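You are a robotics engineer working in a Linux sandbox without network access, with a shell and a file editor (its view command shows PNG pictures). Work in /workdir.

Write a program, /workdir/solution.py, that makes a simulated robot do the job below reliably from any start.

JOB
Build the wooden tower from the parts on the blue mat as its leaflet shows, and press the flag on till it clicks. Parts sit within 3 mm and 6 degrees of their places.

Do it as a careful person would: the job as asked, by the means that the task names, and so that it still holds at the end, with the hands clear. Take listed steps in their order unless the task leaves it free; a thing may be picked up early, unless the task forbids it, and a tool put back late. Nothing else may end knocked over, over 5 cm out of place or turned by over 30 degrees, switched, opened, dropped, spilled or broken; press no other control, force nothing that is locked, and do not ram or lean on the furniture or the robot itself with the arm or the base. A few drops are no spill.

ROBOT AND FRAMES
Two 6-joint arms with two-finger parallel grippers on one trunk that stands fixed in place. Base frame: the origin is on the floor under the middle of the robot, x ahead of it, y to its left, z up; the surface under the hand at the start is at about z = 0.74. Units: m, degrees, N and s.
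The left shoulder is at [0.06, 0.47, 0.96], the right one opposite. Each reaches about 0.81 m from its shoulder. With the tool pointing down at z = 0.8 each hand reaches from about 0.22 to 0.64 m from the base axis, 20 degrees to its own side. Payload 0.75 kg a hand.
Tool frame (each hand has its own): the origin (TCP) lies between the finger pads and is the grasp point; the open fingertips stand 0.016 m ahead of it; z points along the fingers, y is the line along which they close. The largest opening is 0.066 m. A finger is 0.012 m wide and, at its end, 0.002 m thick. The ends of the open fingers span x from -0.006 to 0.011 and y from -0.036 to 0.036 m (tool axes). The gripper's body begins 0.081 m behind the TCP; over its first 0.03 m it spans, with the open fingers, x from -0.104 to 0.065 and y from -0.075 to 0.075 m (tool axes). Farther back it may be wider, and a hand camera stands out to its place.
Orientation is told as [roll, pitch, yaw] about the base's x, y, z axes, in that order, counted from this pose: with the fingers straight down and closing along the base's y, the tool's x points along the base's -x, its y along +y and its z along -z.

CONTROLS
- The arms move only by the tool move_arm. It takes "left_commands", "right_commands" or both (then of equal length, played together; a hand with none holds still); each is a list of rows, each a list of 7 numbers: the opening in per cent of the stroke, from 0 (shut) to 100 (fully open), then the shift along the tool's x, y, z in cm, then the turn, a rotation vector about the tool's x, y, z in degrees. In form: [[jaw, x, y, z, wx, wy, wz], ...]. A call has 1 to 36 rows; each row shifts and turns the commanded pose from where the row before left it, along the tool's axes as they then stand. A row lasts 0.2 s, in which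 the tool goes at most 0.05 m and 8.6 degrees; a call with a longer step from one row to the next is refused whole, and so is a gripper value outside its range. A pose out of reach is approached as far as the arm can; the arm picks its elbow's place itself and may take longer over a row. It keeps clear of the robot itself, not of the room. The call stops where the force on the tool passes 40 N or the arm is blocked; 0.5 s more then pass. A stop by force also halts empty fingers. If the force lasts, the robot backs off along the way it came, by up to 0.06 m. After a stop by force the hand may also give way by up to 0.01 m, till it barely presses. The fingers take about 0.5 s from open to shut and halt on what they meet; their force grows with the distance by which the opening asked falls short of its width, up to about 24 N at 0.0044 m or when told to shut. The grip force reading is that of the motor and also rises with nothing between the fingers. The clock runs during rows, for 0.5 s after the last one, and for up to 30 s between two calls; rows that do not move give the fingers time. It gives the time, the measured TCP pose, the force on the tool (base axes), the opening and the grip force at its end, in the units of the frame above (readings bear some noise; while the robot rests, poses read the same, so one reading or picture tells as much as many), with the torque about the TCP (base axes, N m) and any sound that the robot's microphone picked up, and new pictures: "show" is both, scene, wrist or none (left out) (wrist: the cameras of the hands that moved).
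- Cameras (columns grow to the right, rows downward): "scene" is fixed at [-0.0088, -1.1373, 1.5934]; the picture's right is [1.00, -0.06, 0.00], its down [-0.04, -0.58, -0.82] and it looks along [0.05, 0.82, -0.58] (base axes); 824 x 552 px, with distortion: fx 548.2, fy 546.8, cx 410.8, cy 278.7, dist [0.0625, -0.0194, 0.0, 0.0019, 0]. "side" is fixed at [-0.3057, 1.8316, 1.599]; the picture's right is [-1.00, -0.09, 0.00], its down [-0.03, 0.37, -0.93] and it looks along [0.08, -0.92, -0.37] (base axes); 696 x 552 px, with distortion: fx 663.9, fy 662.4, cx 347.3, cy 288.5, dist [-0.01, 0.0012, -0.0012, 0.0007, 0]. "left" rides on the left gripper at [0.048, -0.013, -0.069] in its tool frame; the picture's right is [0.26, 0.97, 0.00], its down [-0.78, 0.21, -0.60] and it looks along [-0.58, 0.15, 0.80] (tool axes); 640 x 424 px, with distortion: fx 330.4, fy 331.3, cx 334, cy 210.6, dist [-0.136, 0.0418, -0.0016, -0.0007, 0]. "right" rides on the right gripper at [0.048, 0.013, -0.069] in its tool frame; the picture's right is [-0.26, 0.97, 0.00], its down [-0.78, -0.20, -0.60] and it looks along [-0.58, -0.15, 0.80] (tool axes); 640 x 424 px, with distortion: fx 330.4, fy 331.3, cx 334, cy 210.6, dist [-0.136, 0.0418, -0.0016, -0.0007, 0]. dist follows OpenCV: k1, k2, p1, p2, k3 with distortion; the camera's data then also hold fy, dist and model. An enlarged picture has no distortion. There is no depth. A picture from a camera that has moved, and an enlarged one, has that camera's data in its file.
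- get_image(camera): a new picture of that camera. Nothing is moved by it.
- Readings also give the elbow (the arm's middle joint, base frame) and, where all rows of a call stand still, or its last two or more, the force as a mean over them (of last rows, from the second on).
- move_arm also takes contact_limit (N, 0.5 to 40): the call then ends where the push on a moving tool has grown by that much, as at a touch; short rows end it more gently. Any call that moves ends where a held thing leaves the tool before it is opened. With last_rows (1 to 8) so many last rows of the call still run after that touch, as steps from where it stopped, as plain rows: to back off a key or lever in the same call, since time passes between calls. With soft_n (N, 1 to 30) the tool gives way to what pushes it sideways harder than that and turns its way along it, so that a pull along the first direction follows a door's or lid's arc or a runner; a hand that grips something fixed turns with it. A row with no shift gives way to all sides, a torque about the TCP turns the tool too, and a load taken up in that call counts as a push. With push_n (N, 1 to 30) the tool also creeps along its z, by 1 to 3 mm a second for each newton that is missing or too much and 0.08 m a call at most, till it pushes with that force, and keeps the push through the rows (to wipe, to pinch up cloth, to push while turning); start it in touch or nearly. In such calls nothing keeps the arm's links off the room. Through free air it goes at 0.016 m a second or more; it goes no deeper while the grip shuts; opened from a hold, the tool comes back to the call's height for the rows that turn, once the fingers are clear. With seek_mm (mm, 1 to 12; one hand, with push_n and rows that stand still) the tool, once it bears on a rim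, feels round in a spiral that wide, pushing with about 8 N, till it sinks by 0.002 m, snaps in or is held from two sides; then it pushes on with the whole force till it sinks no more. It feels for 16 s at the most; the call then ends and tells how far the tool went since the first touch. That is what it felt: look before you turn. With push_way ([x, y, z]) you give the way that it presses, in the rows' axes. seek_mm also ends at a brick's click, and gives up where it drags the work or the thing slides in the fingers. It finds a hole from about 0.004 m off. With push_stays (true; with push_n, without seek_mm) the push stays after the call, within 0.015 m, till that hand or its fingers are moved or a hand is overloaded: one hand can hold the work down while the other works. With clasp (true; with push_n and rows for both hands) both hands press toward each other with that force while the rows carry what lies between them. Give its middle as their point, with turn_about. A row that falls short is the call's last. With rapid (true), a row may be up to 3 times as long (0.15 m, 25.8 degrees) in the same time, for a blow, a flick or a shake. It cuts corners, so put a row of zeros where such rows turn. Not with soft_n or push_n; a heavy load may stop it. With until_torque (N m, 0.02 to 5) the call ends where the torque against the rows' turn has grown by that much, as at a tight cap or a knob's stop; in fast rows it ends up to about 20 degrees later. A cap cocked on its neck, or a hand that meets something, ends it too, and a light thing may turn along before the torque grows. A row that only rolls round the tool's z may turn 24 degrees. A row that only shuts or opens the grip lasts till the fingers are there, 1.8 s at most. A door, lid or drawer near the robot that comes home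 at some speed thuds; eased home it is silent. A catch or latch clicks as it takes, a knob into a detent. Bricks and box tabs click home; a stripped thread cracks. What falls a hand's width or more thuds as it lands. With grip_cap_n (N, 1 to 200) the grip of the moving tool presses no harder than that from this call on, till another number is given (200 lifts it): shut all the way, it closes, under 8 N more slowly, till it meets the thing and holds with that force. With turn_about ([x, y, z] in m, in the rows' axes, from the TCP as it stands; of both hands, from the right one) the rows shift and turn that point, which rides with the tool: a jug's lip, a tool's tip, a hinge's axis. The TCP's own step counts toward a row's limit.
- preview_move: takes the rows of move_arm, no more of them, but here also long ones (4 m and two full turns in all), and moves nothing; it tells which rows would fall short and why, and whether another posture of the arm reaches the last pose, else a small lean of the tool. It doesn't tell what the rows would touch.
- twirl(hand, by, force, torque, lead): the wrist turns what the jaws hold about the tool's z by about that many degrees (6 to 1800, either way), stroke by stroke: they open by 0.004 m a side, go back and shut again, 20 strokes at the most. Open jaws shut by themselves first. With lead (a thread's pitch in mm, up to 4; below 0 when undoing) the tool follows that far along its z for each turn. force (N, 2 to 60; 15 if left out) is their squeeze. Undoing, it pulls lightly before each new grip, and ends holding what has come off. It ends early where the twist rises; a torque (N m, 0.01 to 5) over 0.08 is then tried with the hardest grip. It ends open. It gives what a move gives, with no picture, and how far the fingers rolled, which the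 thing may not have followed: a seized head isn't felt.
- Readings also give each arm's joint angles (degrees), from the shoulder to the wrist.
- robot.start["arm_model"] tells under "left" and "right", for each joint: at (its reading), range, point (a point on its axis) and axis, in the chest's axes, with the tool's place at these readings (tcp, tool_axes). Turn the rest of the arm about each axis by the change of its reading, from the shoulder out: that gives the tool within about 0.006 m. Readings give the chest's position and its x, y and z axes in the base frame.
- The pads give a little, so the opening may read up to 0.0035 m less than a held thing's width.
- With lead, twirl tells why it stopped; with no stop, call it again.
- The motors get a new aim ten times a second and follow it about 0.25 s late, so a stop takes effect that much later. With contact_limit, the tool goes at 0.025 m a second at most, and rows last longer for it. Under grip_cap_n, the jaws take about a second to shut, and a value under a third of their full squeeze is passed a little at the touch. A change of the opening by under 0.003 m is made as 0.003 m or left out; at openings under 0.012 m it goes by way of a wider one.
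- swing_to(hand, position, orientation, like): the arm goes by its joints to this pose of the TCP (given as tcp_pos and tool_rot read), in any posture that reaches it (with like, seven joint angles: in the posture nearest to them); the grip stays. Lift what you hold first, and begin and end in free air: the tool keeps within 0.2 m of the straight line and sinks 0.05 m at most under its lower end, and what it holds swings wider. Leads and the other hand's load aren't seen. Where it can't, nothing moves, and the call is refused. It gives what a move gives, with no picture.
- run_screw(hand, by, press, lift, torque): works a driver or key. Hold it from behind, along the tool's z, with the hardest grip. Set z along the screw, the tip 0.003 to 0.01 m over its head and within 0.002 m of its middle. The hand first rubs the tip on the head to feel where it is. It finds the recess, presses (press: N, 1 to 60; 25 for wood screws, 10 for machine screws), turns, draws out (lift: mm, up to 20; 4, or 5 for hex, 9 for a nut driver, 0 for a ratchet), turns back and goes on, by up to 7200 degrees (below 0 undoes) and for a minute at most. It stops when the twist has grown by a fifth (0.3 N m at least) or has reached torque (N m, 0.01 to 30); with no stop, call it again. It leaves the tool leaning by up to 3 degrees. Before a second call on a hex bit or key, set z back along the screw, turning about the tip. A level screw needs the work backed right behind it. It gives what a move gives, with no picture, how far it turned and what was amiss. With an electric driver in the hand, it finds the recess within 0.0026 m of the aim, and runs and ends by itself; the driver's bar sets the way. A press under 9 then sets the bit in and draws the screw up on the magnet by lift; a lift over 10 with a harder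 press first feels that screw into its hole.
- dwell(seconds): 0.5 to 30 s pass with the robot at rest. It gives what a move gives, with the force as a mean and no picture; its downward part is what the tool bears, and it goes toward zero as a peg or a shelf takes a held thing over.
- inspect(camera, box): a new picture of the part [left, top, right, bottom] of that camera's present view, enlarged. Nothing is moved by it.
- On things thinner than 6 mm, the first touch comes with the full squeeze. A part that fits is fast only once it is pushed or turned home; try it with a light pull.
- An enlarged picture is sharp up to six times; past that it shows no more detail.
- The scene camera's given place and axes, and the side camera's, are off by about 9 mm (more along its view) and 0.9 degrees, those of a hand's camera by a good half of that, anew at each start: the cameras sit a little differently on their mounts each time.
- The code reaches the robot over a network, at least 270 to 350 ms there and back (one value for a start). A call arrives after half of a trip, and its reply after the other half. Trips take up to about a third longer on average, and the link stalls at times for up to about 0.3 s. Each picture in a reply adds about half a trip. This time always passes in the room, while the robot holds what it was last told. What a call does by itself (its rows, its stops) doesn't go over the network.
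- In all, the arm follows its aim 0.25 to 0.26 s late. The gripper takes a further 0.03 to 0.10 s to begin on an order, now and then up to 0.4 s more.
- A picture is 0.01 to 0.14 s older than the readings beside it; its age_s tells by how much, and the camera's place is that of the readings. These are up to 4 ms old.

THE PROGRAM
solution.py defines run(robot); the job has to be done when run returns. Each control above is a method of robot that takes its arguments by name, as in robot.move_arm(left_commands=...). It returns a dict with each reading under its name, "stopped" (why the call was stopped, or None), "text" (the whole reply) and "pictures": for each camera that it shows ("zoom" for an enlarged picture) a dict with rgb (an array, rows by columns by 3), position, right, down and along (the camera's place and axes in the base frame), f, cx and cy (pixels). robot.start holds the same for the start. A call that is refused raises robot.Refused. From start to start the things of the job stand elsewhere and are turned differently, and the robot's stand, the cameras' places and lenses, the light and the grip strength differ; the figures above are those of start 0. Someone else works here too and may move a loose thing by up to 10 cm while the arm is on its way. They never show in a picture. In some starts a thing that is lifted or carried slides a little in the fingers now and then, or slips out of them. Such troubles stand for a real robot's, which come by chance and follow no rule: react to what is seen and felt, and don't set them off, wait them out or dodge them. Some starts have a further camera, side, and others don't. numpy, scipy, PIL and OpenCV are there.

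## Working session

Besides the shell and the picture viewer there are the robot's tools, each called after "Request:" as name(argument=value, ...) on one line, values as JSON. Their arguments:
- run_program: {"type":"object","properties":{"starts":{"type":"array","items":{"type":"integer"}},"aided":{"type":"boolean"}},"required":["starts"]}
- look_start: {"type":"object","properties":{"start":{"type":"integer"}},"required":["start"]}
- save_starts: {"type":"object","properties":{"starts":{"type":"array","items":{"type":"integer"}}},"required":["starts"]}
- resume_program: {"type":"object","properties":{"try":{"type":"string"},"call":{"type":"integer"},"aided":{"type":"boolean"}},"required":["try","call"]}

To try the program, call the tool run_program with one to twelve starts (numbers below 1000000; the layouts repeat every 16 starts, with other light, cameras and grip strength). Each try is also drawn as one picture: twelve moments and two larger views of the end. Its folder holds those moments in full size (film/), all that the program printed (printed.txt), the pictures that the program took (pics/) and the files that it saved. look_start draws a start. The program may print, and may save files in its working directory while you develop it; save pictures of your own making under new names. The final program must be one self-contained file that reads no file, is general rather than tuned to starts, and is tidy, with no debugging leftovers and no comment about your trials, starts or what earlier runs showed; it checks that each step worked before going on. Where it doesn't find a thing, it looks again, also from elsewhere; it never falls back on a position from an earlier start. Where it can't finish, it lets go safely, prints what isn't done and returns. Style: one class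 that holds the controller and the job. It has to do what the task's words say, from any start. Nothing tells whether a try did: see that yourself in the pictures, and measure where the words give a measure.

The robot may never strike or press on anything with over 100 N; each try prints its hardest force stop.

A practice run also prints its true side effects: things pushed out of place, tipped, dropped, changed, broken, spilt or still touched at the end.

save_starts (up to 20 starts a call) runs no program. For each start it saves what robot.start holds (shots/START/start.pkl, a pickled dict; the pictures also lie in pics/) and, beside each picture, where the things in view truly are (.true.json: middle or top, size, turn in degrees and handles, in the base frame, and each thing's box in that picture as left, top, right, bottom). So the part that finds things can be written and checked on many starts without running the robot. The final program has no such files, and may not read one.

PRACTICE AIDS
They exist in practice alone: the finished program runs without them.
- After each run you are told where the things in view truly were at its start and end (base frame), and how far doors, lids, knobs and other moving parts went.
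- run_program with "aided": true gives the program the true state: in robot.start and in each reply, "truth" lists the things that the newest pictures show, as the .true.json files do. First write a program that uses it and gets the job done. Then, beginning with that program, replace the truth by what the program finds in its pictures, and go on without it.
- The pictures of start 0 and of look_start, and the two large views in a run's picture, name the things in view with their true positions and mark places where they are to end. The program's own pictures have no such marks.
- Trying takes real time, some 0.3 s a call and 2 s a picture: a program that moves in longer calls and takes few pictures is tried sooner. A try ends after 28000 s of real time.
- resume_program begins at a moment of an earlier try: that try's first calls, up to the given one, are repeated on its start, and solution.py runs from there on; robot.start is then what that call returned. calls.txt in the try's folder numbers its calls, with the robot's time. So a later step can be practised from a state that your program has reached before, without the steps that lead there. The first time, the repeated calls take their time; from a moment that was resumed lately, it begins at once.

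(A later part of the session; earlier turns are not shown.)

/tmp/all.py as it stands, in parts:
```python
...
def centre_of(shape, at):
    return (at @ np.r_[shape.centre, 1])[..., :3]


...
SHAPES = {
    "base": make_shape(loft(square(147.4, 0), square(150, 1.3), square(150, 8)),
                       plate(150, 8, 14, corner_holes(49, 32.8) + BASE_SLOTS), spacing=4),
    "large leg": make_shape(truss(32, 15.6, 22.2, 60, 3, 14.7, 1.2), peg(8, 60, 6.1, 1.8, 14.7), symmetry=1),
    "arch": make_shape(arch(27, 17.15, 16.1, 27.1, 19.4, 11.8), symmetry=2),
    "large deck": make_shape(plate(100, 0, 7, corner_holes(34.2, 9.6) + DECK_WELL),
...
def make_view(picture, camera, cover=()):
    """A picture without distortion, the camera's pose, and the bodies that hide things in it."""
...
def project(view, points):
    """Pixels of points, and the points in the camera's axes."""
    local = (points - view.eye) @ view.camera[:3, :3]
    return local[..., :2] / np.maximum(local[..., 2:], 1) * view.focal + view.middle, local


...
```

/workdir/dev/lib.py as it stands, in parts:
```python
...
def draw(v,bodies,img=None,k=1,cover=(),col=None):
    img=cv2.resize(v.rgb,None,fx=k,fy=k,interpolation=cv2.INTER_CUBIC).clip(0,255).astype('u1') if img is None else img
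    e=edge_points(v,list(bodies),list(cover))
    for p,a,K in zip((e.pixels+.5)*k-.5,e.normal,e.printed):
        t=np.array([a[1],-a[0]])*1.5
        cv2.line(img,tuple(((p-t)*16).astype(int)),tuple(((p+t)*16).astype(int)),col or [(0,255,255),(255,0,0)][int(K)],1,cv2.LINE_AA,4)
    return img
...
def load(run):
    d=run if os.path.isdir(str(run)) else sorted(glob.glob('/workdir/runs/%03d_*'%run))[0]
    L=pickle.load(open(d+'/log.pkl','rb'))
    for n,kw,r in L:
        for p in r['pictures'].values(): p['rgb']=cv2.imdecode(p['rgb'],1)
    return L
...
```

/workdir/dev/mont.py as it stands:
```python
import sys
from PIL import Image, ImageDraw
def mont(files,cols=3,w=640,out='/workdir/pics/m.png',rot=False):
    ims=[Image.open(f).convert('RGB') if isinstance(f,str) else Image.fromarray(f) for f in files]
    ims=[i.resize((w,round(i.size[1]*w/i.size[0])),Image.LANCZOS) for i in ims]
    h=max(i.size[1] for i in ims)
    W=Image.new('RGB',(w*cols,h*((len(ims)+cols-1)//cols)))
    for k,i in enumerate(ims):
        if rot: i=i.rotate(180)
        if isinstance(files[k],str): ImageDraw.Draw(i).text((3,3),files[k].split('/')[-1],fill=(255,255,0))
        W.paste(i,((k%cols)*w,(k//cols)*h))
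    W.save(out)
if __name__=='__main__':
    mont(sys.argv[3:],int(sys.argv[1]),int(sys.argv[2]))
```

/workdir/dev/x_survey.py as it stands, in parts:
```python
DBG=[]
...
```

Request:
run_program(starts=[1,3,4,5,7,8,9,10,12,14], aided=true)

```text
start 1: the program ran to its end; ended at 236 s after 113 calls; force stops 0; side effects: none; picture: runs/019_start1/film.png
truly, at the start (base frame, m): tower base middle [0.559, -0.019, 0.747], turned -164.0 degrees; large tower leg middle [0.63, 0.134, 0.773], turned -94.0 degrees; large tower leg middle [0.564, 0.212, 0.773], turned 23.0 degrees; large tower leg middle [0.516, 0.128, 0.773], turned -88.0 degrees; large tower leg middle [0.497, 0.249, 0.773], turned -177.0 degrees; tower arch middle [0.653, 0.314, 0.762], turned 77.0 degrees; tower arch middle [0.588, 0.288, 0.762], turned -149.0 degrees; tower arch middle [0.429, -0.029, 0.762], turned -94.0 degrees; tower arch middle [0.412, 0.247, 0.762], turned 5.0 degrees; large tower deck middle [0.586, -0.209, 0.746], turned -173.0 degrees; small tower leg middle [0.333, 0.216, 0.766], turned 100.0 degrees; small tower leg middle [0.301, 0.172, 0.766], turned -174.0 degrees; small tower leg middle [0.36, -0.174, 0.766], turned -55.0 degrees; small tower leg middle [0.348, 0.108, 0.766], turned 115.0 degrees; small tower deck middle [0.461, -0.248, 0.746], turned 101.0 degrees; wide tower shaft middle [0.278, -0.221, 0.765], turned -100.0 degrees
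truly, at the end (base frame, m): tower base middle [0.559, -0.019, 0.747], turned -164.0 degrees; large tower leg middle [0.63, 0.134, 0.773], turned -94.0 degrees; large tower leg middle [0.564, 0.212, 0.773], turned 23.0 degrees; large tower leg middle [0.516, 0.128, 0.773], turned -88.0 degrees; large tower leg middle [0.497, 0.249, 0.773], turned -177.0 degrees; tower arch middle [0.653, 0.314, 0.762], turned 77.0 degrees; tower arch middle [0.588, 0.288, 0.762], turned -149.0 degrees; tower arch middle [0.429, -0.029, 0.762], turned -94.0 degrees; tower arch middle [0.412, 0.247, 0.762], turned 5.0 degrees; large tower deck middle [0.586, -0.209, 0.746], turned -173.0 degrees; small tower leg middle [0.333, 0.216, 0.766], turned 100.0 degrees; small tower leg middle [0.301, 0.172, 0.766], turned -174.0 degrees; small tower leg middle [0.36, -0.174, 0.766], turned -55.0 degrees; small tower leg middle [0.348, 0.108, 0.766], turned 115.0 degrees; small tower deck middle [0.461, -0.248, 0.746], turned 101.0 degrees; wide tower shaft middle [0.278, -0.221, 0.765], turned -100.0 degrees
[]
real time 502 s, 114 calls

start 3: the program ran to its end; ended at 217 s after 93 calls; force stops 0; side effects: none; picture: runs/019_start3/film.png
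truly, at the start (base frame, m): tower base middle [0.483, -0.171, 0.747], turned -92.0 degrees; large tower leg middle [0.635, -0.125, 0.773], turned -121.0 degrees; large tower leg middle [0.608, 0.058, 0.773], turned -4.0 degrees; large tower leg middle [0.566, -0.039, 0.773], turned -57.0 degrees; large tower leg middle [0.541, 0.114, 0.773], turned 168.0 degrees; tower arch middle [0.496, -0.011, 0.762], turned -88.0 degrees; tower arch middle [0.442, 0.06, 0.762], turned -101.0 degrees; tower arch middle [0.359, 0.114, 0.762], turned -137.0 degrees; tower arch middle [0.349, 0.215, 0.762], turned 50.0 degrees; large tower deck middle [0.611, -0.381, 0.746], turned -49.0 degrees; small tower leg middle [0.42, 0.119, 0.766], turned 173.0 degrees; small tower leg middle [0.361, -0.033, 0.766], turned 131.0 degrees; small tower leg middle [0.426, -0.022, 0.766], turned 44.0 degrees; small tower leg middle [0.316, -0.14, 0.766], turned -95.0 degrees; small tower deck middle [0.457, -0.337, 0.746], turned -86.0 degrees; wide tower shaft middle [0.353, -0.205, 0.765], turned 91.0 degrees
truly, at the end (base frame, m): tower base middle [0.483, -0.171, 0.747], turned -92.0 degrees; large tower leg middle [0.635, -0.125, 0.773], turned -121.0 degrees; large tower leg middle [0.608, 0.058, 0.773], turned -4.0 degrees; large tower leg middle [0.566, -0.039, 0.773], turned -57.0 degrees; large tower leg middle [0.541, 0.114, 0.773], turned 168.0 degrees; tower arch middle [0.496, -0.011, 0.762], turned -88.0 degrees; tower arch middle [0.442, 0.06, 0.762], turned -101.0 degrees; tower arch middle [0.359, 0.114, 0.762], turned -137.0 degrees; tower arch middle [0.349, 0.215, 0.762], turned 50.0 degrees; large tower deck middle [0.611, -0.381, 0.746], turned -49.0 degrees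; small tower leg middle [0.42, 0.119, 0.766], turned 173.0 degrees; small tower leg middle [0.361, -0.033, 0.766], turned 131.0 degrees; small tower leg middle [0.426, -0.022, 0.766], turned 44.0 degrees; small tower leg middle [0.316, -0.14, 0.766], turned -95.0 degrees; small tower deck middle [0.457, -0.337, 0.746], turned -86.0 degrees; wide tower shaft middle [0.353, -0.205, 0.765], turned 91.0 degrees
['arch']
real time 472 s, 94 calls

start 4: the program ran to its end; ended at 232 s after 115 calls; force stops 0; side effects: none; picture: runs/019_start4/film.png
truly, at the start (base frame, m): tower base middle [0.55, 0.045, 0.747], turned -90.0 degrees; large tower leg middle [0.651, 0.18, 0.773], turned -79.0 degrees; large tower leg middle [0.622, 0.307, 0.773], turned -12.0 degrees; large tower leg middle [0.557, 0.19, 0.773], turned -91.0 degrees; large tower leg middle [0.525, 0.307, 0.773], turned -176.0 degrees; tower arch middle [0.351, 0.174, 0.762], turned -86.0 degrees; tower arch middle [0.39, 0.375, 0.762], turned 110.0 degrees; tower arch middle [0.754, 0.269, 0.762], turned -132.0 degrees; tower arch middle [0.46, 0.196, 0.762], turned -113.0 degrees; large tower deck middle [0.619, -0.168, 0.746], turned -68.0 degrees; small tower leg middle [0.384, 0.267, 0.766], turned -88.0 degrees; small tower leg middle [0.413, 0.165, 0.766], turned 174.0 degrees; small tower leg middle [0.432, 0.26, 0.766], turned 31.0 degrees; small tower leg middle [0.67, -0.069, 0.766], turned 10.0 degrees; small tower deck middle [0.484, -0.108, 0.746], turned 1.0 degrees; wide tower shaft middle [0.409, -0.157, 0.765], turned 52.0 degrees
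truly, at the end (base frame, m): tower base middle [0.55, 0.045, 0.747], turned -90.0 degrees; large tower leg middle [0.651, 0.18, 0.773], turned -79.0 degrees; large tower leg middle [0.622, 0.307, 0.773], turned -12.0 degrees; large tower leg middle [0.557, 0.19, 0.773], turned -91.0 degrees; large tower leg middle [0.525, 0.307, 0.773], turned -176.0 degrees; tower arch middle [0.351, 0.174, 0.762], turned -86.0 degrees; tower arch middle [0.39, 0.375, 0.762], turned 110.0 degrees; tower arch middle [0.754, 0.269, 0.762], turned -132.0 degrees; tower arch middle [0.46, 0.196, 0.762], turned -113.0 degrees; large tower deck middle [0.619, -0.168, 0.746], turned -68.0 degrees; small tower leg middle [0.384, 0.267, 0.766], turned -88.0 degrees; small tower leg middle [0.413, 0.165, 0.766], turned 174.0 degrees; small tower leg middle [0.432, 0.26, 0.766], turned 31.0 degrees; small tower leg middle [0.67, -0.069, 0.766], turned 10.0 degrees; small tower deck middle [0.484, -0.108, 0.746], turned 1.0 degrees; wide tower shaft middle [0.409, -0.157, 0.765], turned 52.0 degrees
['arch']
real time 494 s, 116 calls

start 5: the program ran to its end; ended at 229 s after 93 calls; force stops 0; side effects: none; picture: runs/019_start5/film.png
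truly, at the start (base frame, m): tower base middle [0.545, -0.047, 0.747], turned -94.0 degrees; large tower leg middle [0.611, 0.089, 0.773], turned -87.0 degrees; large tower leg middle [0.633, 0.157, 0.773], turned 4.0 degrees; large tower leg middle [0.545, 0.097, 0.773], turned -75.0 degrees; large tower leg middle [0.553, 0.192, 0.773], turned 161.0 degrees; tower arch middle [0.349, 0.248, 0.762], turned -169.0 degrees; tower arch middle [0.362, 0.138, 0.762], turned -20.0 degrees; tower arch middle [0.452, 0.081, 0.762], turned 103.0 degrees; tower arch middle [0.323, 0.06, 0.762], turned 61.0 degrees; large tower deck middle [0.605, -0.223, 0.746], turned -93.0 degrees; small tower leg middle [0.396, -0.039, 0.766], turned 65.0 degrees; small tower leg middle [0.378, -0.276, 0.766], turned -118.0 degrees; small tower leg middle [0.366, 0.199, 0.766], turned 9.0 degrees; small tower leg middle [0.325, -0.082, 0.766], turned -132.0 degrees; small tower deck middle [0.408, -0.151, 0.746], turned -7.0 degrees; wide tower shaft middle [0.514, -0.341, 0.765], turned -118.0 degrees
truly, at the end (base frame, m): tower base middle [0.545, -0.047, 0.747], turned -94.0 degrees; large tower leg middle [0.611, 0.089, 0.773], turned -87.0 degrees; large tower leg middle [0.633, 0.157, 0.773], turned 4.0 degrees; large tower leg middle [0.545, 0.097, 0.773], turned -75.0 degrees; large tower leg middle [0.553, 0.192, 0.773], turned 161.0 degrees; tower arch middle [0.349, 0.248, 0.762], turned -169.0 degrees; tower arch middle [0.362, 0.138, 0.762], turned -20.0 degrees; tower arch middle [0.452, 0.081, 0.762], turned 103.0 degrees; tower arch middle [0.323, 0.06, 0.762], turned 61.0 degrees; large tower deck middle [0.605, -0.223, 0.746], turned -93.0 degrees; small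 tower leg middle [0.396, -0.039, 0.766], turned 65.0 degrees; small tower leg middle [0.378, -0.276, 0.766], turned -118.0 degrees; small tower leg middle [0.366, 0.199, 0.766], turned 9.0 degrees; small tower leg middle [0.325, -0.082, 0.766], turned -132.0 degrees; small tower deck middle [0.408, -0.151, 0.746], turned -7.0 degrees; wide tower shaft middle [0.514, -0.341, 0.765], turned -118.0 degrees
[]
real time 488 s, 94 calls

start 7: the program ran to its end; ended at 225 s after 112 calls; force stops 0; side effects: none; picture: runs/019_start7/film.png
truly, at the start (base frame, m): tower base middle [0.597, 0.051, 0.747], turned 91.0 degrees; large tower leg middle [0.603, 0.189, 0.773], turned -82.0 degrees; large tower leg middle [0.667, 0.235, 0.773], turned -4.0 degrees; large tower leg middle [0.506, 0.195, 0.773], turned -70.0 degrees; large tower leg middle [0.528, 0.309, 0.773], turned -177.0 degrees; tower arch middle [0.497, 0.005, 0.762], turned -90.0 degrees; tower arch middle [0.379, 0.214, 0.762], turned 29.0 degrees; tower arch middle [0.308, 0.083, 0.762], turned 154.0 degrees; tower arch middle [0.386, 0.262, 0.762], turned -168.0 degrees; large tower deck middle [0.594, -0.142, 0.746], turned -97.0 degrees; small tower leg middle [0.324, 0.366, 0.766], turned -162.0 degrees; small tower leg middle [0.35, -0.009, 0.766], turned -96.0 degrees; small tower leg middle [0.437, 0.154, 0.766], turned 160.0 degrees; small tower leg middle [0.408, 0.104, 0.766], turned -91.0 degrees; small tower deck middle [0.326, -0.173, 0.746], turned -2.0 degrees; wide tower shaft middle [0.434, -0.119, 0.765], turned 135.0 degrees
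truly, at the end (base frame, m): tower base middle [0.597, 0.051, 0.747], turned 91.0 degrees; large tower leg middle [0.603, 0.189, 0.773], turned -82.0 degrees; large tower leg middle [0.667, 0.235, 0.773], turned -4.0 degrees; large tower leg middle [0.506, 0.195, 0.773], turned -70.0 degrees; large tower leg middle [0.528, 0.309, 0.773], turned -177.0 degrees; tower arch middle [0.497, 0.005, 0.762], turned -90.0 degrees; tower arch middle [0.379, 0.214, 0.762], turned 29.0 degrees; tower arch middle [0.308, 0.083, 0.762], turned 154.0 degrees; tower arch middle [0.386, 0.262, 0.762], turned -168.0 degrees; large tower deck middle [0.594, -0.142, 0.746], turned -97.0 degrees; small tower leg middle [0.324, 0.366, 0.766], turned -162.0 degrees; small tower leg middle [0.35, -0.009, 0.766], turned -96.0 degrees; small tower leg middle [0.437, 0.154, 0.766], turned 160.0 degrees; small tower leg middle [0.408, 0.104, 0.766], turned -91.0 degrees; small tower deck middle [0.326, -0.173, 0.746], turned -2.0 degrees; wide tower shaft middle [0.434, -0.119, 0.765], turned 135.0 degrees
[]
real time 486 s, 113 calls

start 8: the program ran to its end; ended at 220 s after 93 calls; force stops 0; side effects: none; picture: runs/019_start8/film.png
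truly, at the start (base frame, m): tower base middle [0.517, -0.092, 0.747], turned -94.0 degrees; large tower leg middle [0.615, 0.031, 0.773], turned -98.0 degrees; large tower leg middle [0.583, 0.12, 0.773], turned 5.0 degrees; large tower leg middle [0.49, 0.042, 0.773], turned -71.0 degrees; large tower leg middle [0.517, 0.136, 0.773], turned 177.0 degrees; tower arch middle [0.428, 0.087, 0.762], turned 109.0 degrees; tower arch middle [0.57, 0.199, 0.762], turned -130.0 degrees; tower arch middle [0.286, 0.052, 0.762], turned 32.0 degrees; tower arch middle [0.403, -0.009, 0.762], turned -83.0 degrees; large tower deck middle [0.543, -0.354, 0.746], turned 8.0 degrees; small tower leg middle [0.346, 0.21, 0.766], turned -16.0 degrees; small tower leg middle [0.359, -0.001, 0.766], turned -33.0 degrees; small tower leg middle [0.29, 0.142, 0.766], turned 56.0 degrees; small tower leg middle [0.292, -0.037, 0.766], turned -84.0 degrees; small tower deck middle [0.532, -0.234, 0.746], turned -62.0 degrees; wide tower shaft middle [0.329, -0.368, 0.765], turned -149.0 degrees
truly, at the end (base frame, m): tower base middle [0.517, -0.092, 0.747], turned -94.0 degrees; large tower leg middle [0.615, 0.031, 0.773], turned -98.0 degrees; large tower leg middle [0.583, 0.12, 0.773], turned 5.0 degrees; large tower leg middle [0.49, 0.042, 0.773], turned -71.0 degrees; large tower leg middle [0.517, 0.136, 0.773], turned 177.0 degrees; tower arch middle [0.428, 0.087, 0.762], turned 109.0 degrees; tower arch middle [0.57, 0.199, 0.762], turned -130.0 degrees; tower arch middle [0.286, 0.052, 0.762], turned 32.0 degrees; tower arch middle [0.403, -0.009, 0.762], turned -83.0 degrees; large tower deck middle [0.543, -0.354, 0.746], turned 8.0 degrees; small tower leg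 middle [0.346, 0.21, 0.766], turned -16.0 degrees; small tower leg middle [0.359, -0.001, 0.766], turned -33.0 degrees; small tower leg middle [0.29, 0.142, 0.766], turned 56.0 degrees; small tower leg middle [0.292, -0.037, 0.766], turned -84.0 degrees; small tower deck middle [0.532, -0.234, 0.746], turned -62.0 degrees; wide tower shaft middle [0.329, -0.368, 0.765], turned -149.0 degrees
['flag']
real time 483 s, 94 calls

start 9: the program ran to its end; ended at 222 s after 99 calls; force stops 0; side effects: none; picture: runs/019_start9/film.png
truly, at the start (base frame, m): tower base middle [0.536, 0.007, 0.747], turned 4.0 degrees; large tower leg middle [0.626, 0.128, 0.773], turned -87.0 degrees; large tower leg middle [0.563, 0.233, 0.773], turned -1.0 degrees; large tower leg middle [0.541, 0.155, 0.773], turned -96.0 degrees; large tower leg middle [0.462, 0.183, 0.773], turned -165.0 degrees; tower arch middle [0.378, 0.176, 0.762], turned 148.0 degrees; tower arch middle [0.561, 0.303, 0.762], turned 146.0 degrees; tower arch middle [0.389, 0.014, 0.762], turned 86.0 degrees; tower arch middle [0.465, 0.263, 0.762], turned -29.0 degrees; large tower deck middle [0.545, -0.162, 0.746], turned 78.0 degrees; small tower leg middle [0.297, 0.155, 0.766], turned -9.0 degrees; small tower leg middle [0.411, -0.046, 0.766], turned 16.0 degrees; small tower leg middle [0.341, -0.049, 0.766], turned 54.0 degrees; small tower leg middle [0.326, -0.271, 0.766], turned 175.0 degrees; small tower deck middle [0.39, -0.175, 0.746], turned -69.0 degrees; wide tower shaft middle [0.294, 0.065, 0.765], turned 138.0 degrees
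truly, at the end (base frame, m): tower base middle [0.536, 0.007, 0.747], turned 4.0 degrees; large tower leg middle [0.626, 0.128, 0.773], turned -87.0 degrees; large tower leg middle [0.563, 0.233, 0.773], turned -1.0 degrees; large tower leg middle [0.541, 0.155, 0.773], turned -96.0 degrees; large tower leg middle [0.462, 0.183, 0.773], turned -165.0 degrees; tower arch middle [0.378, 0.176, 0.762], turned 148.0 degrees; tower arch middle [0.561, 0.303, 0.762], turned 146.0 degrees; tower arch middle [0.389, 0.014, 0.762], turned 86.0 degrees; tower arch middle [0.465, 0.263, 0.762], turned -29.0 degrees; large tower deck middle [0.545, -0.162, 0.746], turned 78.0 degrees; small tower leg middle [0.297, 0.155, 0.766], turned -9.0 degrees; small tower leg middle [0.411, -0.046, 0.766], turned 16.0 degrees; small tower leg middle [0.341, -0.049, 0.766], turned 54.0 degrees; small tower leg middle [0.326, -0.271, 0.766], turned 175.0 degrees; small tower deck middle [0.39, -0.175, 0.746], turned -69.0 degrees; wide tower shaft middle [0.294, 0.065, 0.765], turned 138.0 degrees
[]
real time 485 s, 100 calls

start 10: the program ran to its end; ended at 222 s after 105 calls; force stops 0; side effects: none; picture: runs/019_start10/film.png
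truly, at the start (base frame, m): tower base middle [0.55, -0.055, 0.747], turned -90.0 degrees; large tower leg middle [0.603, 0.096, 0.773], turned -95.0 degrees; large tower leg middle [0.632, 0.164, 0.773], turned 27.0 degrees; large tower leg middle [0.496, 0.091, 0.773], turned -91.0 degrees; large tower leg middle [0.543, 0.207, 0.773], turned 147.0 degrees; tower arch middle [0.341, 0.016, 0.762], turned -11.0 degrees; tower arch middle [0.306, 0.148, 0.762], turned -90.0 degrees; tower arch middle [0.383, 0.071, 0.762], turned -10.0 degrees; tower arch middle [0.392, 0.181, 0.762], turned -30.0 degrees; large tower deck middle [0.62, -0.248, 0.746], turned 104.0 degrees; small tower leg middle [0.332, -0.161, 0.766], turned -100.0 degrees; small tower leg middle [0.322, 0.09, 0.766], turned 172.0 degrees; small tower leg middle [0.407, -0.055, 0.766], turned -103.0 degrees; small tower leg middle [0.407, 0.014, 0.766], turned 32.0 degrees; small tower deck middle [0.474, -0.199, 0.746], turned -79.0 degrees; wide tower shaft middle [0.421, -0.118, 0.765], turned 151.0 degrees
truly, at the end (base frame, m): tower base middle [0.55, -0.055, 0.747], turned -90.0 degrees; large tower leg middle [0.603, 0.096, 0.773], turned -95.0 degrees; large tower leg middle [0.632, 0.164, 0.773], turned 27.0 degrees; large tower leg middle [0.496, 0.091, 0.773], turned -91.0 degrees; large tower leg middle [0.543, 0.207, 0.773], turned 147.0 degrees; tower arch middle [0.341, 0.016, 0.762], turned -11.0 degrees; tower arch middle [0.306, 0.148, 0.762], turned -90.0 degrees; tower arch middle [0.383, 0.071, 0.762], turned -10.0 degrees; tower arch middle [0.392, 0.181, 0.762], turned -30.0 degrees; large tower deck middle [0.62, -0.248, 0.746], turned 104.0 degrees; small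 tower leg middle [0.332, -0.161, 0.766], turned -100.0 degrees; small tower leg middle [0.322, 0.09, 0.766], turned 172.0 degrees; small tower leg middle [0.407, -0.055, 0.766], turned -103.0 degrees; small tower leg middle [0.407, 0.014, 0.766], turned 32.0 degrees; small tower deck middle [0.474, -0.199, 0.746], turned -79.0 degrees; wide tower shaft middle [0.421, -0.118, 0.765], turned 151.0 degrees
['cabin']
real time 482 s, 106 calls

start 12: the program ran to its end; ended at 233 s after 108 calls; force stops 0; side effects: none; picture: runs/019_start12/film.png
truly, at the start (base frame, m): tower base middle [0.585, 0.086, 0.747], turned -90.0 degrees; large tower leg middle [0.612, 0.201, 0.773], turned -84.0 degrees; large tower leg middle [0.637, 0.268, 0.773], turned 5.0 degrees; large tower leg middle [0.485, 0.22, 0.773], turned -109.0 degrees; large tower leg middle [0.568, 0.331, 0.773], turned -178.0 degrees; tower arch middle [0.584, 0.408, 0.762], turned 28.0 degrees; tower arch middle [0.655, 0.434, 0.762], turned 103.0 degrees; tower arch middle [0.404, 0.229, 0.762], turned -31.0 degrees; tower arch middle [0.331, 0.372, 0.762], turned 64.0 degrees; large tower deck middle [0.557, -0.112, 0.746], turned -122.0 degrees; small tower leg middle [0.348, 0.482, 0.766], turned 44.0 degrees; small tower leg middle [0.424, 0.319, 0.766], turned 62.0 degrees; small tower leg middle [0.328, 0.216, 0.766], turned 65.0 degrees; small tower leg middle [0.443, 0.142, 0.766], turned -17.0 degrees; small tower deck middle [0.412, 0.068, 0.746], turned 68.0 degrees; wide tower shaft middle [0.491, -0.217, 0.765], turned 92.0 degrees
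truly, at the end (base frame, m): tower base middle [0.585, 0.086, 0.747], turned -90.0 degrees; large tower leg middle [0.612, 0.201, 0.773], turned -84.0 degrees; large tower leg middle [0.637, 0.268, 0.773], turned 5.0 degrees; large tower leg middle [0.485, 0.22, 0.773], turned -109.0 degrees; large tower leg middle [0.568, 0.331, 0.773], turned -178.0 degrees; tower arch middle [0.584, 0.408, 0.762], turned 28.0 degrees; tower arch middle [0.655, 0.434, 0.762], turned 103.0 degrees; tower arch middle [0.404, 0.229, 0.762], turned -31.0 degrees; tower arch middle [0.331, 0.372, 0.762], turned 64.0 degrees; large tower deck middle [0.557, -0.112, 0.746], turned -122.0 degrees; small tower leg middle [0.348, 0.482, 0.766], turned 44.0 degrees; small tower leg middle [0.424, 0.319, 0.766], turned 62.0 degrees; small tower leg middle [0.328, 0.216, 0.766], turned 65.0 degrees; small tower leg middle [0.443, 0.142, 0.766], turned -17.0 degrees; small tower deck middle [0.412, 0.068, 0.746], turned 68.0 degrees; wide tower shaft middle [0.491, -0.217, 0.765], turned 92.0 degrees
['arch', 'flag']
real time 488 s, 109 calls

start 14: the program ran to its end; ended at 226 s after 104 calls; force stops 0; side effects: none; picture: runs/019_start14/film.png
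truly, at the start (base frame, m): tower base middle [0.587, -0.015, 0.747], turned -87.0 degrees; large tower leg middle [0.662, 0.142, 0.773], turned -85.0 degrees; large tower leg middle [0.612, 0.235, 0.773], turned -4.0 degrees; large tower leg middle [0.507, 0.114, 0.773], turned -84.0 degrees; large tower leg middle [0.518, 0.186, 0.773], turned 165.0 degrees; tower arch middle [0.289, 0.184, 0.762], turned -97.0 degrees; tower arch middle [0.441, 0.241, 0.762], turned -83.0 degrees; tower arch middle [0.455, 0.131, 0.762], turned -74.0 degrees; tower arch middle [0.443, -0.099, 0.762], turned -105.0 degrees; large tower deck middle [0.619, -0.196, 0.746], turned 173.0 degrees; small tower leg middle [0.355, 0.253, 0.766], turned 138.0 degrees; small tower leg middle [0.357, 0.183, 0.766], turned -24.0 degrees; small tower leg middle [0.381, 0.052, 0.766], turned 84.0 degrees; small tower leg middle [0.453, 0.016, 0.766], turned 171.0 degrees; small tower deck middle [0.504, -0.234, 0.746], turned 163.0 degrees; wide tower shaft middle [0.338, -0.13, 0.765], turned -122.0 degrees
truly, at the end (base frame, m): tower base middle [0.587, -0.015, 0.747], turned -87.0 degrees; large tower leg middle [0.662, 0.142, 0.773], turned -85.0 degrees; large tower leg middle [0.612, 0.235, 0.773], turned -4.0 degrees; large tower leg middle [0.507, 0.114, 0.773], turned -84.0 degrees; large tower leg middle [0.518, 0.186, 0.773], turned 165.0 degrees; tower arch middle [0.289, 0.184, 0.762], turned -97.0 degrees; tower arch middle [0.441, 0.241, 0.762], turned -83.0 degrees; tower arch middle [0.455, 0.131, 0.762], turned -74.0 degrees; tower arch middle [0.443, -0.099, 0.762], turned -105.0 degrees; large tower deck middle [0.619, -0.196, 0.746], turned 173.0 degrees; small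 tower leg middle [0.355, 0.253, 0.766], turned 138.0 degrees; small tower leg middle [0.357, 0.183, 0.766], turned -24.0 degrees; small tower leg middle [0.381, 0.052, 0.766], turned 84.0 degrees; small tower leg middle [0.453, 0.016, 0.766], turned 171.0 degrees; small tower deck middle [0.504, -0.234, 0.746], turned 163.0 degrees; wide tower shaft middle [0.338, -0.13, 0.765], turned -122.0 degrees
[]
real time 494 s, 105 calls
```

```bash
cd /workdir; python3 dev/t16.py $(ls -d runs/019_* | sort -V)
```

```text
1 missing [] err mean [-3.    1.63 -0.88] max dev [3.9  3.98 4.35] min score 0.62
  zooms 62 worst good [(0.4, 'small leg', 52, 0.75, 0.96, 'near'), (0.41, 'small leg', 43, 0.85, 0.97, 'near'), (0.47, 'large leg', 58, 0.84, 0.97, 'near')] minwood 0.46
  best bad [(0.61, 'arch', 108, 0.42, 0.87, [719.0, -202.0]), (0.6, 'cabin', 61, 0.19, 0.15, [576.0, 181.0]), (0.58, 'arch', 109, 0.39, 0.87, [725.0, -142.0]), (0.55, 'arch', 51, 0.07, 0.8, [429.0, 332.0])]
3 missing ['arch'] err mean [ 3.4   8.38 -0.47] max dev [5.29 4.89 2.9 ] min score 0.66
  zooms 42 worst good [(0.42, 'flag', 91, 0.25, 0.93, 'near'), (0.66, 'flag', 91, 0.39, 0.93, 'near'), (0.73, 'large deck', 80, 0.99, 0.64, 'near')] minwood 0.25
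  best bad [(0.76, 'cabin', 57, 0.36, 0.07, [574.0, 131.0]), (0.59, 'arch', 39, 0.05, 0.8, [481.0, 174.0]), (0.5, 'cabin', 92, 0.12, 0.16, [670.0, -97.0]), (0.49, 'arch', 55, 0.06, 0.83, [488.0, 175.0])]
4 missing ['arch'] err mean [ 3.9  -7.43 -1.02] max dev [5.47 4.7  2.21] min score 0.75
  zooms 64 worst good [(0.35, 'large leg', 51, 0.92, 0.98, 'near'), (0.75, 'flag', 39, 0.42, 0.96, 'near'), (0.75, 'large deck', 108, 0.98, 0.67, 'near')] minwood 0.42
  best bad [(0.75, 'cabin', 70, 0.67, 0.09, [685.0, 180.0]), (0.6, 'cabin', 58, 0.98, 0.95, 'near'), (0.58, 'arch', 49, 0.06, 0.7, [491.0, 354.0]), (0.58, 'arch', 109, 0.24, 0.79, [727.0, -225.0])]
5 missing [] err mean [-3.2   4.02 -1.6 ] max dev [3.6  4.1  2.89] min score 0.75
  zooms 42 worst good [(0.29, 'large leg', 53, 0.47, 0.97, 'near'), (0.44, 'small leg', 44, 0.82, 0.89, 'near'), (0.5, 'flag', 68, 0.45, 0.95, 'near')] minwood 0.34
  best bad [(0.61, 'cabin', 58, 0.99, 0.95, 'near'), (0.58, 'small leg', 71, 0.87, 0.85, 'near'), (0.56, 'middle shaft', 42, 0.84, 0.97, 'near'), (0.54, 'cabin', 70, 0.92, 0.95, 'near')]
7 missing [] err mean [ 3.85  5.67 -0.18] max dev [2.46 3.01 2.88] min score 0.63
  zooms 61 worst good [(0.34, 'large leg', 58, 0.96, 0.93, 'near'), (0.37, 'large leg', 59, 0.98, 0.98, 'near'), (0.63, 'dome', 109, 0.76, 0.92, 'near')] minwood 0.29
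  best bad [(0.69, 'cabin', 45, 0.48, 0.12, [536.0, 214.0]), (0.61, 'arch', 70, 0.0, 0.72, [551.0, 130.0]), (0.57, 'arch', 50, 0.05, 0.7, [486.0, 367.0]), (0.55, 'arch', 99, 0.54, 0.7, [582.0, -490.0])]
8 missing ['flag'] err mean [-0.77 -4.62 -0.24] max dev [3.44 4.59 2.51] min score 0.74
  zooms 42 worst good [(0.44, 'narrow shaft', 69, 0.75, 0.97, 'near'), (0.74, 'small leg', 42, 0.95, 0.96, 'near'), (0.76, 'large deck', 72, 0.34, 0.64, 'near')] minwood 0.34
  best bad [(0.87, 'cabin', 43, 0.0, 0.12, [516.0, 30.0]), (0.6, 'arch', 90, 0.4, 0.87, [710.0, -197.0]), (0.58, 'arch', 90, 0.33, 0.87, [701.0, -196.0]), (0.57, 'arch', 55, 0.22, 0.87, [710.0, 187.0])]
9 missing [] err mean [-1.87  0.41 -0.62] max dev [1.77 4.51 2.29] min score 0.73
  zooms 48 worst good [(0.42, 'small leg', 77, 1.0, 0.97, 'near'), (0.5, 'large leg', 54, 0.9, 0.97, 'near'), (0.5, 'small leg', 71, 0.98, 0.96, 'near')] minwood 0.47
  best bad [(0.79, 'cabin', 44, 0.13, 0.12, [505.0, 204.0]), (0.61, 'arch', 49, 0.06, 0.8, [432.0, 333.0]), (0.61, 'arch', 96, 0.42, 0.87, [729.0, -183.0]), (0.57, 'arch', 49, 0.23, 0.8, [420.0, 334.0])]
10 missing ['cabin'] err mean [-2.72 -1.23 -1.09] max dev [3.77 5.16 2.6 ] min score 0.72
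  zooms 54 worst good [(0.46, 'large leg', 56, 0.87, 0.85, 'near'), (0.54, 'narrow shaft', 72, 0.8, 0.97, 'near'), (0.72, 'large leg', 55, 0.99, 0.69, 'near')] minwood 0.33
  best bad [(0.86, 'dome', 45, 0.33, 0.11, [339.0, 92.0]), (0.55, 'cabin', 62, 0.78, 0.94, [622.0, 101.0]), (0.55, 'arch', 89, 0.21, 0.8, [727.0, -367.0]), (0.52, 'small deck', 63, 0.07, 0.53, [497.0, -6.0])]
12 missing ['arch', 'flag'] err mean [-4.7   8.55 -1.13] max dev [7.07 4.84 3.13] min score 0.72
  zooms 57 worst good [(0.72, 'large deck', 103, 0.98, 0.68, 'near'), (0.78, 'cabin', 70, 0.96, 0.95, 'near'), (0.78, 'small leg', 40, 0.98, 0.97, 'near')] minwood 0.94
  best bad [(0.63, 'cabin', 61, 0.03, 0.16, [651.0, 253.0]), (0.6, 'flag', 74, 0.5, 0.93, [424.0, -140.0]), (0.58, 'arch', 71, 0.02, 0.8, [503.0, -187.0]), (0.57, 'arch', 60, 0.01, 0.62, [600.0, 361.0])]
14 missing [] err mean [ 5.83 -2.12 -0.38] max dev [3.56 3.24 3.41] min score 0.72
  zooms 53 worst good [(0.44, 'small leg', 41, 0.98, 0.97, 'near'), (0.72, 'flag', 42, 0.34, 1.0, 'near'), (0.76, 'cabin', 73, 0.91, 0.95, 'near')] minwood 0.34
  best bad [(0.59, 'arch', 61, 0.09, 0.68, [481.0, 333.0]), (0.59, 'arch', 61, 0.11, 0.74, [463.0, 335.0]), (0.56, 'arch', 52, 0.07, 0.8, [490.0, 328.0]), (0.52, 'arch', 52, 0.18, 0.8, [503.0, 327.0])]
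```

View /workdir/pics/m.png

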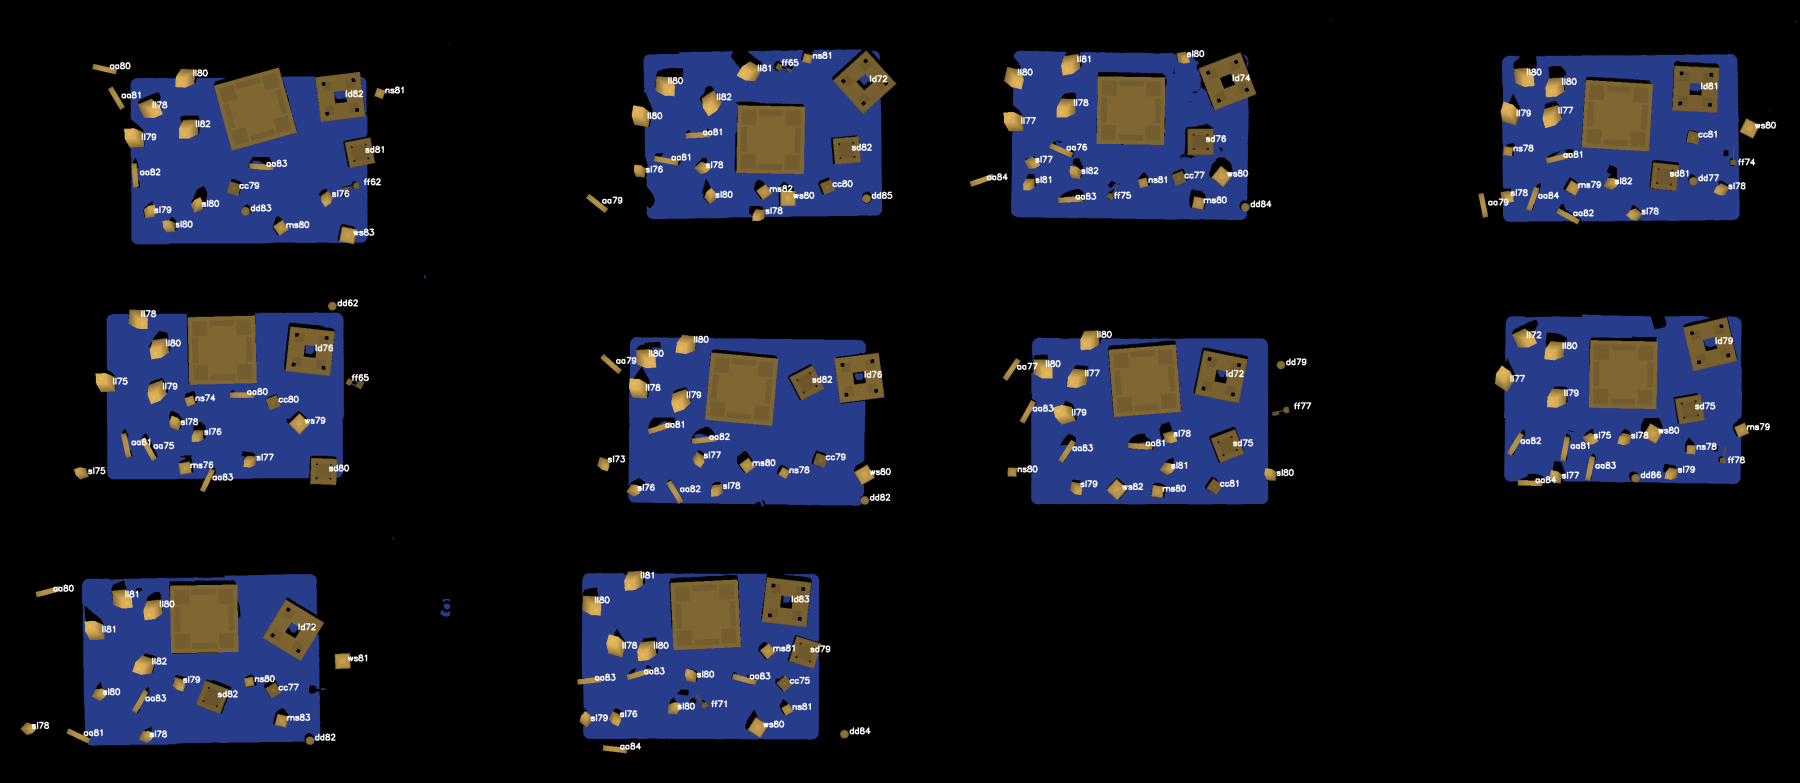

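```bash
cd /workdir; cat > dev/t17.py <<'E'
exec(open('/workdir/dev/lib.py').read())
ims=[]
for d in ['018_start0','018_start2','019_start1','019_start3','019_start7','019_start12','019_start14','019_start5']:
    d='runs/'+d; base,arms,parts,blue,DBG=pickle.load(open(d+'/world.pkl','rb')); L=load(d)
    x=max((x for x in DBG if x[1]=='flag'),key=lambda x:x[3]); v=make_view(L[x[0]-1][2]['pictures']['zoom'],x[10]); c=project(v,centre_of(SHAPES['flag'],x[2]))[0]
    a=draw(v,[(SHAPES['flag'],x[2])],k=2); x0,y0=(c*2-200).clip(0).astype(int); ims.append(a[y0:y0+400,x0:x0+400]); print(d,round(x[3],2),x[2][2,:3],x[2][:3,3])
mont(ims,4,400)
E
python3 dev/t17.py
```

```text
runs/018_start0 0.63 [-0.34  0.94 -0.  ] [ 413.88 -185.28  741.91]
runs/018_start2 0.81 [-0.35  0.94 -0.  ] [ 316.35 -257.53  741.21]
runs/019_start1 0.62 [-0.34  0.94  0.01] [ 388.46 -247.48  741.54]
runs/019_start3 0.66 [-0.35  0.94 -0.  ] [ 653.56 -175.67  741.6 ]
runs/019_start7 0.66 [-0.35  0.94 -0.01] [ 533.72 -220.99  746.32]
runs/019_start12 0.6 [-0.35  0.94 -0.  ] [ 423.72 -140.33  742.94]
runs/019_start14 0.72 [-0.34  0.94  0.  ] [388.07 -19.91 740.32]
runs/019_start5 0.75 [-0.35  0.94 -0.01] [ 432.98 -301.63  740.43]
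```

View /workdir/pics/m.png

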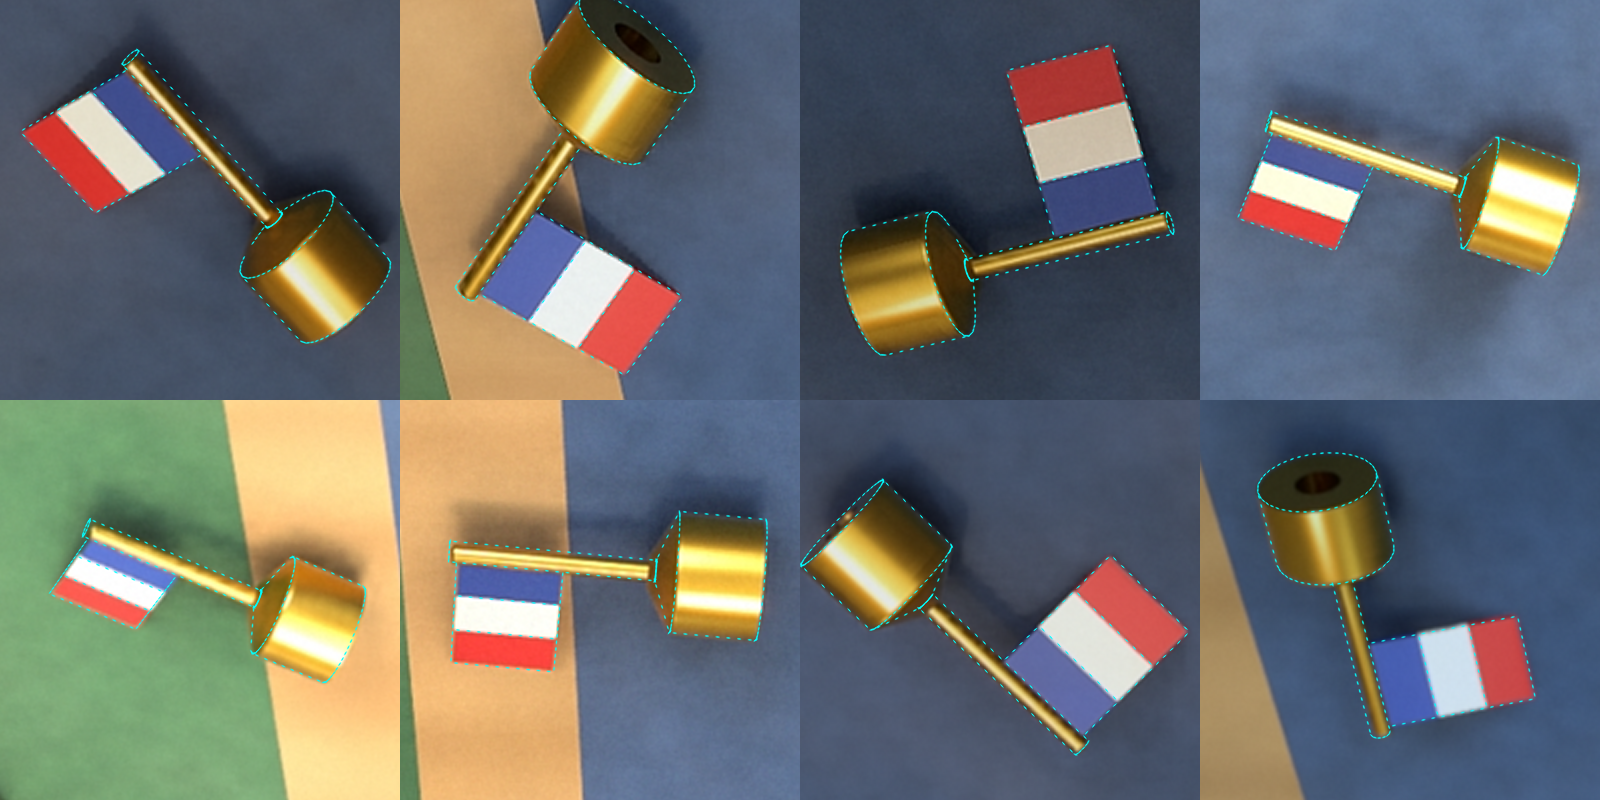

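```bash
cd /workdir; cat > dev/t18.py <<'E'
exec(open('/workdir/dev/lib.py').read())
ims=[]
for d,ks in (('019_start3',(0,1,3)),('019_start8',(0,4,5)),('019_start10',(0,3,7)),('019_start12',(2,3,1))):
    L=load('runs/'+d); S=[r['pictures']['zoom']['rgb'] for n,kw,r in L if n=='inspect' and kw['box']==[174,0,494,212]]; ims+=[S[k] for k in ks]
mont(ims,3,520)
E
python3 dev/t18.py
```

```text
(no output)
```

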